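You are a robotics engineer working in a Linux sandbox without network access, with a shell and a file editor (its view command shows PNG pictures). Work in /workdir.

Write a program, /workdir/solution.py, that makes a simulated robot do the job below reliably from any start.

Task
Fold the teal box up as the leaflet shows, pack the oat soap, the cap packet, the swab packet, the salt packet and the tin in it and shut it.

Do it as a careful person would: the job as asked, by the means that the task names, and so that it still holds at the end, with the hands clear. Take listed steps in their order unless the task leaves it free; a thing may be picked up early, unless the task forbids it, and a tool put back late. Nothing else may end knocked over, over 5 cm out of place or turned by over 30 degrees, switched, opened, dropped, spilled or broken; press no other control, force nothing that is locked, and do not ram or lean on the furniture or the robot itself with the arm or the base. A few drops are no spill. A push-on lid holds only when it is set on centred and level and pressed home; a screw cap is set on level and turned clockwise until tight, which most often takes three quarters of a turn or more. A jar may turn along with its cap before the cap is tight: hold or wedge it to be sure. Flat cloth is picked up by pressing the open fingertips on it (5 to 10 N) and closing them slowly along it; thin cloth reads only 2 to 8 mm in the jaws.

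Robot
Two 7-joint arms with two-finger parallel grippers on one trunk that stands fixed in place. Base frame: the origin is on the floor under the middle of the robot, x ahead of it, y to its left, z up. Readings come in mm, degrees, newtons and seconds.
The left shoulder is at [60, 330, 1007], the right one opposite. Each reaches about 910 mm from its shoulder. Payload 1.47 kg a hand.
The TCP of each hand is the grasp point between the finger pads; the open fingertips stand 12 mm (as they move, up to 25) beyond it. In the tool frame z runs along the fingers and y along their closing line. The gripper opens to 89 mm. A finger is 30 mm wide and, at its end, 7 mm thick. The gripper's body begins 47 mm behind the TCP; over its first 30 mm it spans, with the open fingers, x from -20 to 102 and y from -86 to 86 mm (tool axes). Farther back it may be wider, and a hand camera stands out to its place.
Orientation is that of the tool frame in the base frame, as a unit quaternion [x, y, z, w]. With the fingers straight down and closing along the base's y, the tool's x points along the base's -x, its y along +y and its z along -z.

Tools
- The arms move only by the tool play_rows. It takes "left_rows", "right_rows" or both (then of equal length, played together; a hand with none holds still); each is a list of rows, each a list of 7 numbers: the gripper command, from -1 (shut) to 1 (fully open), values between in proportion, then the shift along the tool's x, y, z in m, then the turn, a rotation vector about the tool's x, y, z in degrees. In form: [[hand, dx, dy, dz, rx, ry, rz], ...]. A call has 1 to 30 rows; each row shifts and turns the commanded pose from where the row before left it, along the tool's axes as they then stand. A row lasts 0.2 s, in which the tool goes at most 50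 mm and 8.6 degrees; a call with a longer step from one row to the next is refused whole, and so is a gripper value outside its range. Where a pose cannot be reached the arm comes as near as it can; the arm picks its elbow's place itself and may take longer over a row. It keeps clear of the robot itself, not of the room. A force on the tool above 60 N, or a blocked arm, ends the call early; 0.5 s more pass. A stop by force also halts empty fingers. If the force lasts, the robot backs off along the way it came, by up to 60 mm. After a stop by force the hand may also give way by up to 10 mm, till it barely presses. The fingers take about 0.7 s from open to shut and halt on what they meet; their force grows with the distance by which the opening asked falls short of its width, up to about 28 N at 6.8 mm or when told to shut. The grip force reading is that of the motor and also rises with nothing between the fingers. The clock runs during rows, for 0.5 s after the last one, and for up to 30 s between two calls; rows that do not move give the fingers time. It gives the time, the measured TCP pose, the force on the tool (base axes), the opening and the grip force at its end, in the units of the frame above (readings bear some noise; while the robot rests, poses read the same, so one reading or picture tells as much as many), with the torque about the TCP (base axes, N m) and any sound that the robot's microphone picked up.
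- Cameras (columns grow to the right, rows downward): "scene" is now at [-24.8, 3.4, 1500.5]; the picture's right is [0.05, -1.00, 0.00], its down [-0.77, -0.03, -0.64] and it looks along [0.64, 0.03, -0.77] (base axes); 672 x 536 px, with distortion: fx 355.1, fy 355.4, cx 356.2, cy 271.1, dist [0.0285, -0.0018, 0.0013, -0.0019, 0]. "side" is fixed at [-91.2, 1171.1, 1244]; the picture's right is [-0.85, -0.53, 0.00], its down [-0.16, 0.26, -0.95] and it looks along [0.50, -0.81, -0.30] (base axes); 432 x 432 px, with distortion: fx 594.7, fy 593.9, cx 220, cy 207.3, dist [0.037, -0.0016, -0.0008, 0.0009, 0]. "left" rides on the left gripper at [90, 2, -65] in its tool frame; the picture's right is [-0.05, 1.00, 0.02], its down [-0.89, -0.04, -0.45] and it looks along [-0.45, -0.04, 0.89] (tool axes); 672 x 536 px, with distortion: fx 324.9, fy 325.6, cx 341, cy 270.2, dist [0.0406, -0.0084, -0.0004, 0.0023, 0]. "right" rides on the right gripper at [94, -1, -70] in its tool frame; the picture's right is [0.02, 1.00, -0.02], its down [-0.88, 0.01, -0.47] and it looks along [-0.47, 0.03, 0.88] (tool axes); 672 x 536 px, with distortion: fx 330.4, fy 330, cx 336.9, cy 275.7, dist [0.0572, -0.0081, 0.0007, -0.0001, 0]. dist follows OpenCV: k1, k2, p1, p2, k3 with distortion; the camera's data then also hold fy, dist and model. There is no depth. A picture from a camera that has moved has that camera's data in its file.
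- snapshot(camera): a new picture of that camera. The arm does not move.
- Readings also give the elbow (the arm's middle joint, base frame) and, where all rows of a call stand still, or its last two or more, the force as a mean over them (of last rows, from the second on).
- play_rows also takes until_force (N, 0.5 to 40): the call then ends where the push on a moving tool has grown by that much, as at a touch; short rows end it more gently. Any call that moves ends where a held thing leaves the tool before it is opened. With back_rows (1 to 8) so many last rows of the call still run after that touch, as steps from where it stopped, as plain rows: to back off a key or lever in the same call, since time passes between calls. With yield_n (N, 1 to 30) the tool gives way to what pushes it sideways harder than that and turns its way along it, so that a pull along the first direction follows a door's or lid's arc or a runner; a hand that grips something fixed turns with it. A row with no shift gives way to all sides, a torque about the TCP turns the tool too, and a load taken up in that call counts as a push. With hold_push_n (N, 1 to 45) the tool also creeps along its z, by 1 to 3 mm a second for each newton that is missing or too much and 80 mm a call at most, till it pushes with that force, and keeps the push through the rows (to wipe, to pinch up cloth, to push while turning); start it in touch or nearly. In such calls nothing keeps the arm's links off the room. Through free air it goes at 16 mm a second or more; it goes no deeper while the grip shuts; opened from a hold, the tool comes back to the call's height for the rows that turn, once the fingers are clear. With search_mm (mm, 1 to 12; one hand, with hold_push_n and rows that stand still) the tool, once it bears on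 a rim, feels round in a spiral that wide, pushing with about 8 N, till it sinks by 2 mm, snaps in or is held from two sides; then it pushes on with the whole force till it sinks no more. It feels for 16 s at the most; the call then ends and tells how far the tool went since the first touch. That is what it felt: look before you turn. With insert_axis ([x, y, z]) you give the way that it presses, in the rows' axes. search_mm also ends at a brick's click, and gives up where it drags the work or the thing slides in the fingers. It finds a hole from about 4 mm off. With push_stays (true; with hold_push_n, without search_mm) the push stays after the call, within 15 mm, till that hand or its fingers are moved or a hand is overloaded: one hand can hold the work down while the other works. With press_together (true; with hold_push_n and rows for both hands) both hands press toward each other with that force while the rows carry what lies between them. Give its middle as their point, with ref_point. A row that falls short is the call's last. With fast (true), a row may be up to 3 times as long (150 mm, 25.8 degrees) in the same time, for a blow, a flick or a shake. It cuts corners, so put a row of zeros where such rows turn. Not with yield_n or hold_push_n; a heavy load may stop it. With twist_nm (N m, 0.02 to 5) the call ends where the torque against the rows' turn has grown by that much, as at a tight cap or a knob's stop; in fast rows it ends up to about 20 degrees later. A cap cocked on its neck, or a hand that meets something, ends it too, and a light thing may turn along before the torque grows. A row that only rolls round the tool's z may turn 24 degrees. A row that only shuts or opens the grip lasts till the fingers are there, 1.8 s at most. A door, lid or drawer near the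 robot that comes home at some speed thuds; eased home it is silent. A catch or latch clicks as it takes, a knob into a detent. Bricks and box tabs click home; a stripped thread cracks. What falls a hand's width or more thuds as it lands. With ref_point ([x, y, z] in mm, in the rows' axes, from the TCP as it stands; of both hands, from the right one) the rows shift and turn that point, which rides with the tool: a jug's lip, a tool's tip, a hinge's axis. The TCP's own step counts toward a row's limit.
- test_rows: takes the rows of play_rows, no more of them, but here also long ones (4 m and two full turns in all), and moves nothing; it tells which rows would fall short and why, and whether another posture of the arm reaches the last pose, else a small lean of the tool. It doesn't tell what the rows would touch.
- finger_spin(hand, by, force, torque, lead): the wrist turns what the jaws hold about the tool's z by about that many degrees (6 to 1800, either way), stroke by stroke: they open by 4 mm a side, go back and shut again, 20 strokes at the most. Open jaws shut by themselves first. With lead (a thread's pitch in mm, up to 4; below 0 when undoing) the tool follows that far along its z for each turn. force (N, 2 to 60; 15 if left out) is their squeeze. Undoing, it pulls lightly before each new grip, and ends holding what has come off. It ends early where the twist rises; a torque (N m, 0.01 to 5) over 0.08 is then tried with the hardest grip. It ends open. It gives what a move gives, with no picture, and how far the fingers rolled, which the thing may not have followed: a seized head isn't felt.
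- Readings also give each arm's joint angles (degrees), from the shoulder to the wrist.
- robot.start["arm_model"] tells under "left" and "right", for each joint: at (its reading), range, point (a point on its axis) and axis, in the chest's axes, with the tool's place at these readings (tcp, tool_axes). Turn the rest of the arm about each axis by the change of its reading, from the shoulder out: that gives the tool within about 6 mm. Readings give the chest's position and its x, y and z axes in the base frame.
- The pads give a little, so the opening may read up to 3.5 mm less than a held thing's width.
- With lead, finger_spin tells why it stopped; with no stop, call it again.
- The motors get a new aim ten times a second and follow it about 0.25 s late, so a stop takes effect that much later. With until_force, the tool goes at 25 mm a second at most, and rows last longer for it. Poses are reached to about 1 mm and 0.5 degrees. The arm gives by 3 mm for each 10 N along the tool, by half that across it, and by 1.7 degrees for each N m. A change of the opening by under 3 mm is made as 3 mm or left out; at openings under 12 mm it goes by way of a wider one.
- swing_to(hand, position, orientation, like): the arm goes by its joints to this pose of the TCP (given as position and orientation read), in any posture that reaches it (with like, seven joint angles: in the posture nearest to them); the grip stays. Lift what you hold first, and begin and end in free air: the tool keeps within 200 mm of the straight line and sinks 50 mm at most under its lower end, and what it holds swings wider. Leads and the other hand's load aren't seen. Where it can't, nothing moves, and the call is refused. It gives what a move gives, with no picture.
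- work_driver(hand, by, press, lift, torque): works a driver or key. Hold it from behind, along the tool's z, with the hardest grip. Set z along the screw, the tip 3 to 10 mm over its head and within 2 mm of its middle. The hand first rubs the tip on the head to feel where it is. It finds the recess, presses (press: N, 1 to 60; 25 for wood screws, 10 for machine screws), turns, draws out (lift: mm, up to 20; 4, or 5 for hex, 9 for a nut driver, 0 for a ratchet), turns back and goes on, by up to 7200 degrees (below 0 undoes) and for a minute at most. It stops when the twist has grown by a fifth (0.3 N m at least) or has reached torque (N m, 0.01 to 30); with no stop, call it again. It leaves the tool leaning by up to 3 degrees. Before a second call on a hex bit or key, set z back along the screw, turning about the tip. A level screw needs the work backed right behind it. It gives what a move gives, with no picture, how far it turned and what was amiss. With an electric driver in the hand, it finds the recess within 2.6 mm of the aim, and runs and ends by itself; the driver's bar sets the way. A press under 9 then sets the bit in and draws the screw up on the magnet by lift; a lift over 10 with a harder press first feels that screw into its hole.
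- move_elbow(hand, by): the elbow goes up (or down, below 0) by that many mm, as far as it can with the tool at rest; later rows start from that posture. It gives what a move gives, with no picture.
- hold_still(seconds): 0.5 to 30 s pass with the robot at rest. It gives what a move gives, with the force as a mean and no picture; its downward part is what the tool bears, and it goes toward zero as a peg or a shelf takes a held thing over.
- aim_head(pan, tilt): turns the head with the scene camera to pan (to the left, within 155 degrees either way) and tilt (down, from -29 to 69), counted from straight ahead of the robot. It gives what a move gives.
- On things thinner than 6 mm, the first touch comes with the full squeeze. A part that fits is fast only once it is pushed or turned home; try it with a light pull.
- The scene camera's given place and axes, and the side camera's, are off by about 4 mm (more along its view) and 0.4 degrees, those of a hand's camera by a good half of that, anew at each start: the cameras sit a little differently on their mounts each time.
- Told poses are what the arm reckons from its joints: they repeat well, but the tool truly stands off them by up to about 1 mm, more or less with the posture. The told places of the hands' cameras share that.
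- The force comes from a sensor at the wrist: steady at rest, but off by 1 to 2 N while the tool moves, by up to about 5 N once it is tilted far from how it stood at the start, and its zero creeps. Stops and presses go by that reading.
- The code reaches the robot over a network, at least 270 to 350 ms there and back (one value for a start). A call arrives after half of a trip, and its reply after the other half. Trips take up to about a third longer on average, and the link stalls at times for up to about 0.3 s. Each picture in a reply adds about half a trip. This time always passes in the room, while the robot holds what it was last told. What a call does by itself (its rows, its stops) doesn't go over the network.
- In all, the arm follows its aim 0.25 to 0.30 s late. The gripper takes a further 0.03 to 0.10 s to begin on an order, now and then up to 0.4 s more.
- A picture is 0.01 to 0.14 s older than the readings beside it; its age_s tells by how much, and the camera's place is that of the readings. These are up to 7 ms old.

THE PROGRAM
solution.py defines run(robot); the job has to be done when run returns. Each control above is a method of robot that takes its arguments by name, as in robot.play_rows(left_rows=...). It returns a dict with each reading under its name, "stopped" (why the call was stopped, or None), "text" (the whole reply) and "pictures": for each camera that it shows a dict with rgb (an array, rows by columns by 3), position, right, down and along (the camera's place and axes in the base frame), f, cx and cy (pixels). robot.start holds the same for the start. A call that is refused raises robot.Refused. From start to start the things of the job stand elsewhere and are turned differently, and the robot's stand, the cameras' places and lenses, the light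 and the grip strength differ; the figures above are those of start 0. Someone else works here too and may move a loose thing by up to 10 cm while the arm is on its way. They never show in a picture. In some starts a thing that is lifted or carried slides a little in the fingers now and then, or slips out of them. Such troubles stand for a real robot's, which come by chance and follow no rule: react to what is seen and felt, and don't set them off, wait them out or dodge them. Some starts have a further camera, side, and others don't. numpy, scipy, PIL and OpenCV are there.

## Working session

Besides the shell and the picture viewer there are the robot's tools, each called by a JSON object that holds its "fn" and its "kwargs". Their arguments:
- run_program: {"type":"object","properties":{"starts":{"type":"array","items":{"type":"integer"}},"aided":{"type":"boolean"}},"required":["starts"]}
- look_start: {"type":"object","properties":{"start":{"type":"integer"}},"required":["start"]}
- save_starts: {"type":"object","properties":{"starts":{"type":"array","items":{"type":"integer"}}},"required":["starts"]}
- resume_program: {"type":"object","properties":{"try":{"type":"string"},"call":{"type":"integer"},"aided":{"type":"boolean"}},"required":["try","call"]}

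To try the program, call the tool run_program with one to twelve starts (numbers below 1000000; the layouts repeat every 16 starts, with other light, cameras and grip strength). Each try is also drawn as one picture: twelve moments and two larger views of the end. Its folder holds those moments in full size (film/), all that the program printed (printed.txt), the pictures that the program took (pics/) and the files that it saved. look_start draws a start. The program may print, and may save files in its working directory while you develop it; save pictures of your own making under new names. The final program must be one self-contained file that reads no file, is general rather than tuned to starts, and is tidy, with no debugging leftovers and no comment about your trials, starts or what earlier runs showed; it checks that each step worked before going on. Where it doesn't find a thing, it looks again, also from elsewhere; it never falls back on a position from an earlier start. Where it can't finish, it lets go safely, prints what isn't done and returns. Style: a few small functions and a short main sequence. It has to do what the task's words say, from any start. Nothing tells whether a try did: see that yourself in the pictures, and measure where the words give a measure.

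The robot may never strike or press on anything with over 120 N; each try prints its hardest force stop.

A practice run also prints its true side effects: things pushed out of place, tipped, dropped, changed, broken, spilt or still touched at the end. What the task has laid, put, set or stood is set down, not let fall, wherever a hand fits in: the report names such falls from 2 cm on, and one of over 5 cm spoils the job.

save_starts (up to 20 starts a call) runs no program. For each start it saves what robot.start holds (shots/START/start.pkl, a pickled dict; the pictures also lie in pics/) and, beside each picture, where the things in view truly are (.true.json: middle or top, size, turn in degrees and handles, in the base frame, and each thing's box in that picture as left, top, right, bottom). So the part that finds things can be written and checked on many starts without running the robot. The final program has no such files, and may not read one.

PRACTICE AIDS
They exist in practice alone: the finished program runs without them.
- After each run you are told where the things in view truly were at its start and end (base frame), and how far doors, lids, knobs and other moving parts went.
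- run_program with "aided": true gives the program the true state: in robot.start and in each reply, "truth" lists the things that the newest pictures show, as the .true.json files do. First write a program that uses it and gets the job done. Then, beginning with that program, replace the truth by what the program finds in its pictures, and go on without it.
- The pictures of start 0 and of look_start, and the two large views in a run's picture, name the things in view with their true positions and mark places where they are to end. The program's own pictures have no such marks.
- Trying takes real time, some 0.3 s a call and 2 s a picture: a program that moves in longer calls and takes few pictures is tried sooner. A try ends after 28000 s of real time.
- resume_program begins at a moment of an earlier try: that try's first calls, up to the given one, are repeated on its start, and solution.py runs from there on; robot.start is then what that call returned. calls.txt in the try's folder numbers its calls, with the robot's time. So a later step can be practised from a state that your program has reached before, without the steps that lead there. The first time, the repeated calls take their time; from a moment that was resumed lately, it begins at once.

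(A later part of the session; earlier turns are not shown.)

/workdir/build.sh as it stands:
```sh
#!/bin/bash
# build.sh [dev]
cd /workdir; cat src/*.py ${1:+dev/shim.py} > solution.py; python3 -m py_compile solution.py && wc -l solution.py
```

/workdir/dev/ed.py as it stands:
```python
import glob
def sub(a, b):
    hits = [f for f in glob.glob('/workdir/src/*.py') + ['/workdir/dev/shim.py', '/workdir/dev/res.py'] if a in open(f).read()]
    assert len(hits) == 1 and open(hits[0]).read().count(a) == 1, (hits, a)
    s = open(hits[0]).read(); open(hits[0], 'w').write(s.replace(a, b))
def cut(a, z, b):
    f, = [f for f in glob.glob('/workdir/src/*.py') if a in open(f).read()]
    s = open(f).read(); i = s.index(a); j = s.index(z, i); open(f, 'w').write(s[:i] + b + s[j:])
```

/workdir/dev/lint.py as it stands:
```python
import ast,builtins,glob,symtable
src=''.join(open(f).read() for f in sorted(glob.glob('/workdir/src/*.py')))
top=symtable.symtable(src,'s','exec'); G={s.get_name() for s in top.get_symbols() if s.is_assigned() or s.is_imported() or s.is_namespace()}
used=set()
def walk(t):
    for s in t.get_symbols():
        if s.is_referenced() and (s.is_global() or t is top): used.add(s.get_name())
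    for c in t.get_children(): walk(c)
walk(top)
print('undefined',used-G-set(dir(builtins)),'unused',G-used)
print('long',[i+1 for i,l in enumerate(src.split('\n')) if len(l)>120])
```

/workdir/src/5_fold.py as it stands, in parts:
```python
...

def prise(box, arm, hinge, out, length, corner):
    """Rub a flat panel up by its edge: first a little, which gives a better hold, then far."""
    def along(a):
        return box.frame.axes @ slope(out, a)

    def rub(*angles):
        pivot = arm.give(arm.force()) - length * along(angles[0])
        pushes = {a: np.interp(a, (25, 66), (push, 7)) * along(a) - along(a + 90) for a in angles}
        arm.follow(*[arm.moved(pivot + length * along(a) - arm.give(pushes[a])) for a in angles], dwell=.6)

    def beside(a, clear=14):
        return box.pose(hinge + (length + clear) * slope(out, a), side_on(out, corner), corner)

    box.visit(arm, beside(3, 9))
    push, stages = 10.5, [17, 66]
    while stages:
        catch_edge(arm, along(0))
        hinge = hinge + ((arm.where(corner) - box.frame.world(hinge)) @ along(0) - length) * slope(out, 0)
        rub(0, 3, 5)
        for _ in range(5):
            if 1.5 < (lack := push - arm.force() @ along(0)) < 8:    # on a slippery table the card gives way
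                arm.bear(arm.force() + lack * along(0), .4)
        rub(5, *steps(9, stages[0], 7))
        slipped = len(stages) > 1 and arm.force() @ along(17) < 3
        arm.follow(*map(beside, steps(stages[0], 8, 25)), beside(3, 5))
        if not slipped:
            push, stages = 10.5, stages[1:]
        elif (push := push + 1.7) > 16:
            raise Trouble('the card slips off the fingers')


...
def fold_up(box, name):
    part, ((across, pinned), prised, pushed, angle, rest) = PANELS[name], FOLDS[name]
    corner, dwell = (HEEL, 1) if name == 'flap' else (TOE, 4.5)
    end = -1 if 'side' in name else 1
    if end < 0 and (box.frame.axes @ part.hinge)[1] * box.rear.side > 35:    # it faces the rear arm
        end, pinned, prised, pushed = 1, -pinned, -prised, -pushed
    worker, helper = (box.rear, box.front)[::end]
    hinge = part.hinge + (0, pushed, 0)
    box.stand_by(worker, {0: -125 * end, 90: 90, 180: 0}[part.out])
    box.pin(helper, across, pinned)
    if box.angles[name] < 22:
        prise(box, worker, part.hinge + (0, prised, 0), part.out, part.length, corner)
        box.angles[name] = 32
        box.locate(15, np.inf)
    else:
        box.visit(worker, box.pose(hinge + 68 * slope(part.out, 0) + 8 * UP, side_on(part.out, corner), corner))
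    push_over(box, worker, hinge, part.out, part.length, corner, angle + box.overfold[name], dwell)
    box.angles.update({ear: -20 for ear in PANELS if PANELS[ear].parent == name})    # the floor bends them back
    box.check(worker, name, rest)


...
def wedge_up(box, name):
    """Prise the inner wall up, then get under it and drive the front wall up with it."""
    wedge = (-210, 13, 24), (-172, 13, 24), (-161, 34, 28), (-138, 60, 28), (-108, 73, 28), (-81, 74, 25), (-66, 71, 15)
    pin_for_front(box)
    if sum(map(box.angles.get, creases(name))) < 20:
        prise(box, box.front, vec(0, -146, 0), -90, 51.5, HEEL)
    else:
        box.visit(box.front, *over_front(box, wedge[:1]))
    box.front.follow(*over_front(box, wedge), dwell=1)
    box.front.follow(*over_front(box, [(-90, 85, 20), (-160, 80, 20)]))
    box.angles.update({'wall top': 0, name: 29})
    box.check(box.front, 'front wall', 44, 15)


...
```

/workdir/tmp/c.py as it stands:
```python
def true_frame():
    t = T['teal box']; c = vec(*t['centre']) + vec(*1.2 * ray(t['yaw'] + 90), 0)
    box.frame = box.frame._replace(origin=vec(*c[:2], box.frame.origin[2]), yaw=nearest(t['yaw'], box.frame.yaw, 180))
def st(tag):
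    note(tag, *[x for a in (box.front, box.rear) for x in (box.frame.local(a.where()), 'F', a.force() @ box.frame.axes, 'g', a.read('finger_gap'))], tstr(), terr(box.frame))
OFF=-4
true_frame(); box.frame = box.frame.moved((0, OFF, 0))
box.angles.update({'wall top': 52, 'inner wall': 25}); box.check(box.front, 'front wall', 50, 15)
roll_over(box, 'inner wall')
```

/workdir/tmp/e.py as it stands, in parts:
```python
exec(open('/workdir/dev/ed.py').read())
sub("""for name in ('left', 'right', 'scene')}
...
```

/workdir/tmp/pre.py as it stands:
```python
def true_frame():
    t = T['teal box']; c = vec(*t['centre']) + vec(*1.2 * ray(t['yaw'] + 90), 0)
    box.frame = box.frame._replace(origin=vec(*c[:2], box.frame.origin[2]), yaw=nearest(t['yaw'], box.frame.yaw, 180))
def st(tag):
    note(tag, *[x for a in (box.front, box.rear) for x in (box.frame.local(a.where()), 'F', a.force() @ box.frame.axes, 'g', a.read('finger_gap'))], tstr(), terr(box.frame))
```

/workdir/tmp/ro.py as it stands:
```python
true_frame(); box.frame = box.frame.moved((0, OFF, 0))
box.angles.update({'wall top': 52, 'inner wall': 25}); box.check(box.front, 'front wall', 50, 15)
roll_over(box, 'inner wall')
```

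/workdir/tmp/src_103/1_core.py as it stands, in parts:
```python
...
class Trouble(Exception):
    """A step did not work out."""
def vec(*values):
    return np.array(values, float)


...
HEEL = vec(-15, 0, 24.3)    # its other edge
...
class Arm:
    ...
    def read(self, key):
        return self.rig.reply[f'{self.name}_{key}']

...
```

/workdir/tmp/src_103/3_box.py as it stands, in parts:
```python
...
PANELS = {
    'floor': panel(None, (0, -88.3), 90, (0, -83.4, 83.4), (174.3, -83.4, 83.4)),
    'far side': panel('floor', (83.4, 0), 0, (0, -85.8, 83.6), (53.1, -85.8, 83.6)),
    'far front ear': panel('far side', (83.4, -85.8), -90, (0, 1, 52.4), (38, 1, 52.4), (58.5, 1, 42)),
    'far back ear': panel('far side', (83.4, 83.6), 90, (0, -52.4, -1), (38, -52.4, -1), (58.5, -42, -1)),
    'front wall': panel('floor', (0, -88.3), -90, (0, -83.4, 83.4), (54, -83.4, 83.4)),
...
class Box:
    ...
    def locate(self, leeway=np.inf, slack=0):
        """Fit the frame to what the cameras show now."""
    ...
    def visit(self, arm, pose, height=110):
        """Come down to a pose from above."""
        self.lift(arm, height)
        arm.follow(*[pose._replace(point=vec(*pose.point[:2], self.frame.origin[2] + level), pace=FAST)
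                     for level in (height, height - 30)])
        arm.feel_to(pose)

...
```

{"fn": "resume_program", "kwargs": {"try": "103_start5009", "call": 280, "aided": true}}

```text
start 5009: the program ran to its end; ended at 653 s after 24 calls; force stops 0; side effects: guest box is still touched; guest box roll is still touched; picture: runs/116_start5009/film.png
truly, at the start (base frame, mm): teal box middle [609.0, -215.0, 746.0], turned -15.0 degrees; oat soap middle [825.0, 206.0, 755.0], turned 73.0 degrees; teal box inside top [609.0, -214.0, 747.0], turned -15.0 degrees; cap packet middle [539.0, -588.0, 754.0], turned -31.0 degrees; swab packet middle [454.0, -450.0, 754.0], turned 98.0 degrees; salt packet middle [597.0, 237.0, 755.0], turned -133.0 degrees; tin middle [754.0, -457.0, 755.0], turned -32.0 degrees; teal box left lid wing middle [569.0, 32.0, 746.0], turned to 0.0 degrees (shut 90.0, open 0.0); teal box left back ear middle [531.0, -77.0, 746.0], turned to 0.0 degrees (shut 90.0, open 0.0); teal box left side middle [502.0, -187.0, 746.0], turned to -0.0 degrees (shut 90.0, open 0.0); teal box lid middle [666.0, 2.0, 746.0], turned to 0.0 degrees (shut 90.0, open 0.0); teal box back wall middle [638.0, -104.0, 746.0], turned to -0.0 degrees (shut 90.0, open 0.0)
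truly, at the end (base frame, mm): teal box middle [518.0, -121.0, 746.0], turned -6.0 degrees; oat soap middle [825.0, 206.0, 755.0], turned 73.0 degrees; teal box inside top [518.0, -120.0, 747.0], turned -6.0 degrees; cap packet middle [539.0, -588.0, 754.0], turned -31.0 degrees; swab packet middle [454.0, -450.0, 754.0], turned 98.0 degrees; salt packet middle [609.0, 348.0, 755.0], turned -132.0 degrees; tin middle [754.0, -457.0, 755.0], turned -32.0 degrees; teal box wall top middle [509.0, -205.0, 801.0], turned to 88.4 degrees (shut 90.0, open 0.0); teal box inner wall middle [509.0, -202.0, 774.0], turned to 90.8 degrees (shut 90.0, open 0.0); teal box front wall middle [508.0, -208.0, 774.0], turned to 89.5 degrees (shut 90.0, open 0.0); teal box left back ear middle [473.0, -31.0, 773.0], turned to 90.7 degrees (shut 90.0, open 0.0); teal box back wall middle [531.0, -7.0, 747.0], turned to 0.3 degrees (shut 90.0, open 0.0); teal box right back ear middle [582.0, -42.0, 773.0], turned to 88.8 degrees (shut 90.0, open 0.0); teal box left front ear middle [455.0, -199.0, 773.0], turned to 89.6 degrees (shut 90.0, open 0.0); teal box right front ear middle [563.0, -211.0, 773.0], turned to 89.6 degrees (shut 90.0, open 0.0); teal box left side middle [435.0, -111.0, 774.0], turned to 89.6 degrees (shut 90.0, open 0.0)
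truly, parts that move: teal box left lid wing turns from 90 (shut) to 0 (open) degrees: 0 at the start, 0 to 0 on the way, 0 at the end; teal box left back ear turns from 90 (shut) to 0 (open) degrees: 0 at the start, 0 to 90.7 on the way, 90.7 at the end; teal box left side turns from 90 (shut) to 0 (open) degrees: -0 at the start, -0 to 90.9 on the way, 89.6 at the end; teal box lid turns from 90 (shut) to 0 (open) degrees: 0 at the start, 0 to 0 on the way, 0 at the end; teal box back wall turns from 90 (shut) to 0 (open) degrees: -0 at the start, -0 to 0.3 on the way, 0.3 at the end; teal box wall top turns from 90 (shut) to 0 (open) degrees: 89.6 at the start, 52.3 to 97 on the way, 88.4 at the end; teal box inner wall turns from 90 (shut) to 0 (open) degrees: 15.2 at the start, 15.2 to 103.9 on the way, 90.8 at the end; teal box front wall turns from 90 (shut) to 0 (open) degrees: 90.8 at the start, 49.2 to 90.8 on the way, 89.5 at the end
```

```bash
cd /workdir && cat > dev/det.sh <<'E'
#!/bin/bash
cat runs/$1*/detail.txt | sed -e 's/q\[[^]]*\]//g; s/array//g; s/[fn][SFB]E*=[-0-9]* //g' | cut -c1-${2:-190}
E
chmod +x dev/det.sh; dev/det.sh 116
```

```text
326 t596 lift/rise R [ -0. -83.8 109.6] F[0.2 0.3 0.2] g0  FW=52 WT=52 IW=34 (([-0. ,  4. , -0.7]), 0.0, 0)
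328 t598 lift/rise R [ 1.4 -83.8 170.7] F[0.3 0.2 0.2] g0  WT=52 IW=34 (([-0.9,  2.9, -0.7]), 0.0, 0)
[329 t598] measure front wall 55.5 | FW=52 WT=52 IW=34 nBE=91
330 t603 roll_over/visit R [ -0. -100.6 115.3] F[-0.2 -0. -0.4] g80  FW=52 WT=52 IW=34 (([-0.9,  2.9, -0.7]), 0.0, 0)
331 t606 visit/feel_to R [ -2.8 -99.9 41.4] F[ 0. -0.3 -0.2] g81  FW=49 WT=53 IW=37 (([-0.9,  2.9, -0.7]), 0.0, 0)
332 t614 roll_over/close L [-6. 45.6 6.6] F[ 0.3 3.8 31.2] g0  R [ -3.3 -77.1 21.1] F[0. 0.5 1.5] g27  FW=89 WT=91 IW=62 (([-0.9,  2.9, -0.7]), 0.0, 0)
333 t616 roll_over/close L [-6. 44.7 6.5] F[ 1.7 2. 30. ] g0  R [ -2.1 -78.7 15. ] F[-3.6 2.7 13.3] g17  FW=89 WT=97 IW=67 (([ 0.2,  2. , -0.7]), 1.0, 0)
334 t620 roll_over/close L [-6. 44.2 6.5] F[ 2. 1.1 29.7] g0  R [ -1.6 -84.7 14.4] F[-2.2 3.2 15.1] g6  FW=90 WT=76 IW=104 (([ 0.3,  1. , -0.7]), 1.0, 0)
335 t623 press_home/bear R [ -1.6 -84.6 14.3] F[ 0.2 -1.2 18.5] g6  FW=90 WT=77 IW=103 (([ 0.3,  1. , -0.7]), 1.0, 0)
336 t626 press_home/bear R [ -1.5 -84.7 14.2] F[ 0. 0.7 25.6] g6  FW=90 WT=78 IW=103 (([ 0.3,  1. , -0.7]), 1.0, 0)
337 t630 press_home/bear R [ -1.5 -84.7 14.1] F[-0.6 -0.4 36. ] g6  FW=90 WT=78 IW=102 (([ 0.3,  1. , -0.7]), 1.0, 0)
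338 t633 press_home/bear R [ -1.5 -84.7 14. ] F[-0.7 -0.8 38.8] g6  FW=90 WT=80 IW=101 (([ 0.3,  1. , -0.7]), 1.0, 0)
339 t635 roll_over R [ -1.6 -84.7 13.9] F[1.7 1.9 6.7] g6  FW=90 WT=80 IW=100 (([ 0.3,  1. , -0.7]), 1.0, 0)
340 t637 roll_over R [ -1.5 -84.7 14.2] F[0.3 0.5 0.3] g24  FW=90 WT=81 IW=98 (([-0.6,  0.9, -0.7]), 1.0, 0)
341 t639 lift/rise R [ -1.3 -85.7 105.8] F[0.4 0.2 0.3] g24  FW=90 WT=81 IW=98 (([-0.6,  0.9, -0.7]), 1.0, 0)
343 t642 lift/rise R [ 0.5 -85.4 169.5] F[0.3 0.1 0. ] g24  FW=90 WT=81 IW=98 (([-0.6,  0.9, -0.7]), 1.0, 0)
[344 t642] measure front wall 91.5 | FW=90 WT=81 IW=98 nBE=91
345 t646 roll_over/visit R [ -1.5 -86.5 75.7] F[0.3 0. 0.2] g0  FW=90 WT=81 IW=98 (([-0.6,  0.9, -0.7]), 1.0, 0)
346 t649 visit/feel_to R [ -2.4 -86.3 56.2] F[0.7 0.4 0.1] g0  FW=90 WT=81 IW=98 (([-0.6,  0.9, -0.7]), 1.0, 0)
[347 t652]   !! ['press_home', 'bear'] heard: click, click
347 t652 press_home/bear R [ -2.5 -86.6 54.7] F[-0.2 0.8 8.8] g0  FW=90 WT=88 IW=91 (([-0.6,  0.9, -0.7]), 1.0, 0)
[348 t652] END FW=90 WT=88 IW=91 nBE=91
```

```bash
cd /workdir && (cat tmp/pre.py; echo OFF=-8; cat tmp/ro.py) > tmp/c.py; python3 dev/res.py 104_start5009 324 tmp/c.py
```

```text
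1523 solution.py
```

{"fn": "resume_program", "kwargs": {"try": "103_start5009", "call": 280, "aided": true}}

```text
start 5009: the program ran to its end; ended at 652 s after 24 calls; force stops 0; side effects: guest box is still touched; guest box roll is still touched; picture: runs/117_start5009/film.png
truly, at the start (base frame, mm): teal box middle [609.0, -215.0, 746.0], turned -15.0 degrees; oat soap middle [825.0, 206.0, 755.0], turned 73.0 degrees; teal box inside top [609.0, -214.0, 747.0], turned -15.0 degrees; cap packet middle [539.0, -588.0, 754.0], turned -31.0 degrees; swab packet middle [454.0, -450.0, 754.0], turned 98.0 degrees; salt packet middle [597.0, 237.0, 755.0], turned -133.0 degrees; tin middle [754.0, -457.0, 755.0], turned -32.0 degrees; teal box left lid wing middle [569.0, 32.0, 746.0], turned to 0.0 degrees (shut 90.0, open 0.0); teal box left back ear middle [531.0, -77.0, 746.0], turned to 0.0 degrees (shut 90.0, open 0.0); teal box left side middle [502.0, -187.0, 746.0], turned to -0.0 degrees (shut 90.0, open 0.0); teal box lid middle [666.0, 2.0, 746.0], turned to 0.0 degrees (shut 90.0, open 0.0); teal box back wall middle [638.0, -104.0, 746.0], turned to -0.0 degrees (shut 90.0, open 0.0)
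truly, at the end (base frame, mm): teal box middle [518.0, -122.0, 746.0], turned -6.0 degrees; oat soap middle [825.0, 206.0, 755.0], turned 73.0 degrees; teal box inside top [518.0, -121.0, 747.0], turned -6.0 degrees; cap packet middle [539.0, -588.0, 754.0], turned -31.0 degrees; swab packet middle [454.0, -450.0, 754.0], turned 98.0 degrees; salt packet middle [609.0, 348.0, 755.0], turned -132.0 degrees; tin middle [754.0, -457.0, 755.0], turned -32.0 degrees; teal box wall top middle [508.0, -207.0, 801.0], turned to 88.4 degrees (shut 90.0, open 0.0); teal box front wall middle [508.0, -209.0, 774.0], turned to 89.5 degrees (shut 90.0, open 0.0); teal box inner wall middle [509.0, -204.0, 774.0], turned to 90.9 degrees (shut 90.0, open 0.0); teal box left back ear middle [472.0, -32.0, 773.0], turned to 90.7 degrees (shut 90.0, open 0.0); teal box back wall middle [530.0, -8.0, 747.0], turned to 0.3 degrees (shut 90.0, open 0.0); teal box right back ear middle [581.0, -43.0, 773.0], turned to 88.8 degrees (shut 90.0, open 0.0); teal box left front ear middle [454.0, -200.0, 773.0], turned to 89.6 degrees (shut 90.0, open 0.0); teal box right front ear middle [562.0, -212.0, 773.0], turned to 89.6 degrees (shut 90.0, open 0.0); teal box left side middle [434.0, -113.0, 774.0], turned to 89.7 degrees (shut 90.0, open 0.0)
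truly, parts that move: teal box left lid wing turns from 90 (shut) to 0 (open) degrees: 0 at the start, 0 to 0 on the way, 0 at the end; teal box left back ear turns from 90 (shut) to 0 (open) degrees: 0 at the start, 0 to 90.7 on the way, 90.7 at the end; teal box left side turns from 90 (shut) to 0 (open) degrees: -0 at the start, -0 to 90.9 on the way, 89.7 at the end; teal box lid turns from 90 (shut) to 0 (open) degrees: 0 at the start, 0 to 0 on the way, 0 at the end; teal box back wall turns from 90 (shut) to 0 (open) degrees: -0 at the start, -0 to 0.4 on the way, 0.3 at the end; teal box wall top turns from 90 (shut) to 0 (open) degrees: 89.6 at the start, 52.3 to 90.2 on the way, 88.4 at the end; teal box inner wall turns from 90 (shut) to 0 (open) degrees: 15.2 at the start, 15.2 to 106.2 on the way, 90.9 at the end; teal box front wall turns from 90 (shut) to 0 (open) degrees: 90.8 at the start, 46.9 to 90.8 on the way, 89.5 at the end
```

```bash
cd /workdir && dev/det.sh 117 | grep "close\|END\|feel\|click"; (cat tmp/pre.py; echo OFF=3; cat tmp/ro.py) > tmp/c.py; python3 dev/res.py 104_start5009 324 tmp/c.py
```

```text
331 t607 visit/feel_to R [ -2.2 -100.1 41.8] F[ 0.2 0. -0.1] g81  FW=47 WT=57 IW=40 (([-0.9,  6.9, -0.7]), 0.0, 0)
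332 t614 roll_over/close L [-5.9 48.6 6.9] F[ 1. 1.9 30.8] g0  R [ -2.9 -77.7 20.6] F[0.8 1.1 1.5] g28  FW=89 WT=84 IW=74 (([-0.8,  5.9, -0.7]), 1.0, 0)
333 t616 roll_over/close L [-5.9 47.6 6.8] F[ 2.2 0.4 30. ] g0  R [ -1.9 -78.1 15.1] F[-2.2 6. 12.4] g17  FW=89 WT=88 IW=79 (([ 0.3,  5. , -0.7]), 1.0, 0)
334 t620 roll_over/close L [-6.1 46.3 6.8] F[ 2.6 -1.2 29.4] g0  R [ -1.5 -82.3 15. ] F[-1.9 6.7 14.4] g6  FW=90 WT=74 IW=106 (([-0.5,  3.9, -0.7]), 1.0, 0)
346 t648 visit/feel_to R [ -1.4 -87.6 56.7] F[0.4 0.2 0.5] g0  FW=90 WT=78 IW=101 (([-0.5,  3.9, -0.7]), 1.0, 0)
[347 t651]   !! ['press_home', 'bear'] heard: click, click
[348 t651] END FW=90 WT=88 IW=91 nBE=91
1523 solution.py
```

{"fn": "resume_program", "kwargs": {"try": "103_start5009", "call": 280, "aided": true}}

```text
start 5009: the program ran to its end; ended at 646 s after 22 calls; force stops 0; side effects: guest box is still touched; picture: runs/118_start5009/film.png
truly, at the start (base frame, mm): teal box middle [609.0, -215.0, 746.0], turned -15.0 degrees; oat soap middle [825.0, 206.0, 755.0], turned 73.0 degrees; teal box inside top [609.0, -214.0, 747.0], turned -15.0 degrees; cap packet middle [539.0, -588.0, 754.0], turned -31.0 degrees; swab packet middle [454.0, -450.0, 754.0], turned 98.0 degrees; salt packet middle [597.0, 237.0, 755.0], turned -133.0 degrees; tin middle [754.0, -457.0, 755.0], turned -32.0 degrees; teal box left lid wing middle [569.0, 32.0, 746.0], turned to 0.0 degrees (shut 90.0, open 0.0); teal box left back ear middle [531.0, -77.0, 746.0], turned to 0.0 degrees (shut 90.0, open 0.0); teal box left side middle [502.0, -187.0, 746.0], turned to -0.0 degrees (shut 90.0, open 0.0); teal box lid middle [666.0, 2.0, 746.0], turned to 0.0 degrees (shut 90.0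, open 0.0); teal box back wall middle [638.0, -104.0, 746.0], turned to -0.0 degrees (shut 90.0, open 0.0)
truly, at the end (base frame, mm): teal box middle [518.0, -119.0, 746.0], turned -7.0 degrees; oat soap middle [825.0, 206.0, 755.0], turned 73.0 degrees; teal box inside top [518.0, -118.0, 747.0], turned -7.0 degrees; cap packet middle [539.0, -588.0, 754.0], turned -31.0 degrees; swab packet middle [454.0, -450.0, 754.0], turned 98.0 degrees; salt packet middle [609.0, 348.0, 755.0], turned -132.0 degrees; tin middle [754.0, -457.0, 755.0], turned -32.0 degrees; teal box wall top middle [508.0, -204.0, 801.0], turned to 86.8 degrees (shut 90.0, open 0.0); teal box inner wall middle [508.0, -201.0, 774.0], turned to 92.4 degrees (shut 90.0, open 0.0); teal box front wall middle [508.0, -206.0, 774.0], turned to 89.5 degrees (shut 90.0, open 0.0); teal box left back ear middle [473.0, -29.0, 774.0], turned to 90.7 degrees (shut 90.0, open 0.0); teal box back wall middle [531.0, -6.0, 747.0], turned to 0.3 degrees (shut 90.0, open 0.0); teal box right back ear middle [582.0, -41.0, 774.0], turned to 88.8 degrees (shut 90.0, open 0.0); teal box left front ear middle [454.0, -197.0, 774.0], turned to 89.6 degrees (shut 90.0, open 0.0); teal box right front ear middle [562.0, -210.0, 774.0], turned to 89.6 degrees (shut 90.0, open 0.0); teal box left side middle [434.0, -110.0, 774.0], turned to 89.1 degrees (shut 90.0, open 0.0)
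truly, parts that move: teal box left lid wing turns from 90 (shut) to 0 (open) degrees: 0 at the start, 0 to 0 on the way, 0 at the end; teal box left back ear turns from 90 (shut) to 0 (open) degrees: 0 at the start, 0 to 90.7 on the way, 90.7 at the end; teal box left side turns from 90 (shut) to 0 (open) degrees: -0 at the start, -0 to 90.9 on the way, 89.1 at the end; teal box lid turns from 90 (shut) to 0 (open) degrees: 0 at the start, 0 to 0 on the way, 0 at the end; teal box back wall turns from 90 (shut) to 0 (open) degrees: -0 at the start, -0 to 0.3 on the way, 0.3 at the end; teal box wall top turns from 90 (shut) to 0 (open) degrees: 89.6 at the start, 52.3 to 93.7 on the way, 86.8 at the end; teal box inner wall turns from 90 (shut) to 0 (open) degrees: 15.2 at the start, 15.2 to 105.3 on the way, 92.4 at the end; teal box front wall turns from 90 (shut) to 0 (open) degrees: 90.8 at the start, 52.1 to 90.8 on the way, 89.5 at the end
```

```bash
cd /workdir && dev/det.sh 118 | grep "close\|END\|feel\|click"
```

```text
331 t607 visit/feel_to R [ -2.6 -99.9 42. ] F[-0.1 -0.4 -0.3] g80  FW=52 WT=52 IW=34 (([-0.9, -4.1, -0.7]), 0.0, 0)
332 t614 roll_over/close L [-6. 39.2 6.6] F[-0.2 4.6 31.7] g0  R [ -1. -77.8 24.8] F[ 1. -3.8 7. ] g28  FW=90 WT=84 IW=59 (([-0. , -3. , -0.7]), 1.0, 0)
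333 t617 roll_over/close L [-6. 39.1 6.7] F[ 0.3 4.2 31.7] g0  R [ -0.1 -83.6 16.2] F[-2. -5.2 15.1] g18  FW=90 WT=94 IW=70 (([-0. , -3. , -0.7]), 1.0, 0)
334 t620 roll_over/close L [-5.9 39.4 6.7] F[ 0.6 4.2 31.3] g0  R [ -0.1 -88.9 15.5] F[-0.2 -6.4 12.7] g6  FW=90 WT=75 IW=105 (([-0. , -3. , -0.7]), 1.0, 0)
[337 t631]   !! ['press_home', 'bear'] heard: click, click
345 t646 visit/feel_to R [ -2.4 -87.5 56.2] F[0.8 0.3 0.2] g0  FW=90 WT=87 IW=92 (([-0.9, -4.1, -0.7]), 0.0, 0)
[346 t646] END FW=90 WT=87 IW=92 nBE=91
```

```bash
cd /workdir; python3 - <<'E'
exec(open('/workdir/dev/ed.py').read())
sub("def prise(box, arm, hinge, out, length, corner):","def prise(box, arm, name, aside, corner):")
sub("""    box.visit(arm, beside(3, 9))
    push, stages = 10.5, [17, 66]
""","""    _, hinge, out, length, _ = PANELS[name]
    hinge, push, stages = hinge + (0, aside, 0), 10.5, [17, 66]
    box.visit(arm, beside(3, 9))
""")
sub("""            raise Trouble('the card slips off the fingers')
""","""            raise Trouble(f'the {name} slips off the fingers')
    box.angles[name] = 30
    box.locate(15, np.inf)
""")
sub("""        prise(box, worker, part.hinge + (0, prised, 0), part.out, part.length, corner)
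        box.angles[name] = 32
        box.locate(15, np.inf)
""","""        prise(box, worker, name, prised, corner)
""")
sub("prise(box, box.front, vec(0, -146, 0), -90, 51.5, HEEL)","prise(box, box.front, name, 0, HEEL)")
E
./build.sh && python3 dev/lint.py; ./build.sh dev; cat dev/hic.sh
```

```text
1449 solution.py
undefined set() unused {'mirrored', 'run'}
long []
1524 solution.py
#!/bin/bash
# hiccups of a run prefix
for d in /workdir/runs/$1_start*; do echo "## $(basename $d)"; awk '/=====/{s=$0} /PRINT A|PRINT Not|!!|awry|Trace/{ if ($0 !~ /heard: click, click$/) {if (s!="") print s; s=""; if (p ~ /measure|locate/) print p; print}} {p=$0}' <(grep -v "\] stops so far: [0-9]*$" $d/log.txt) | sed 's/A step went wrong: //; s/; the commanded pose is now the measured one//; s/ t[0-9]*\]/]/' | cut -c1-${2:-220}; done
```

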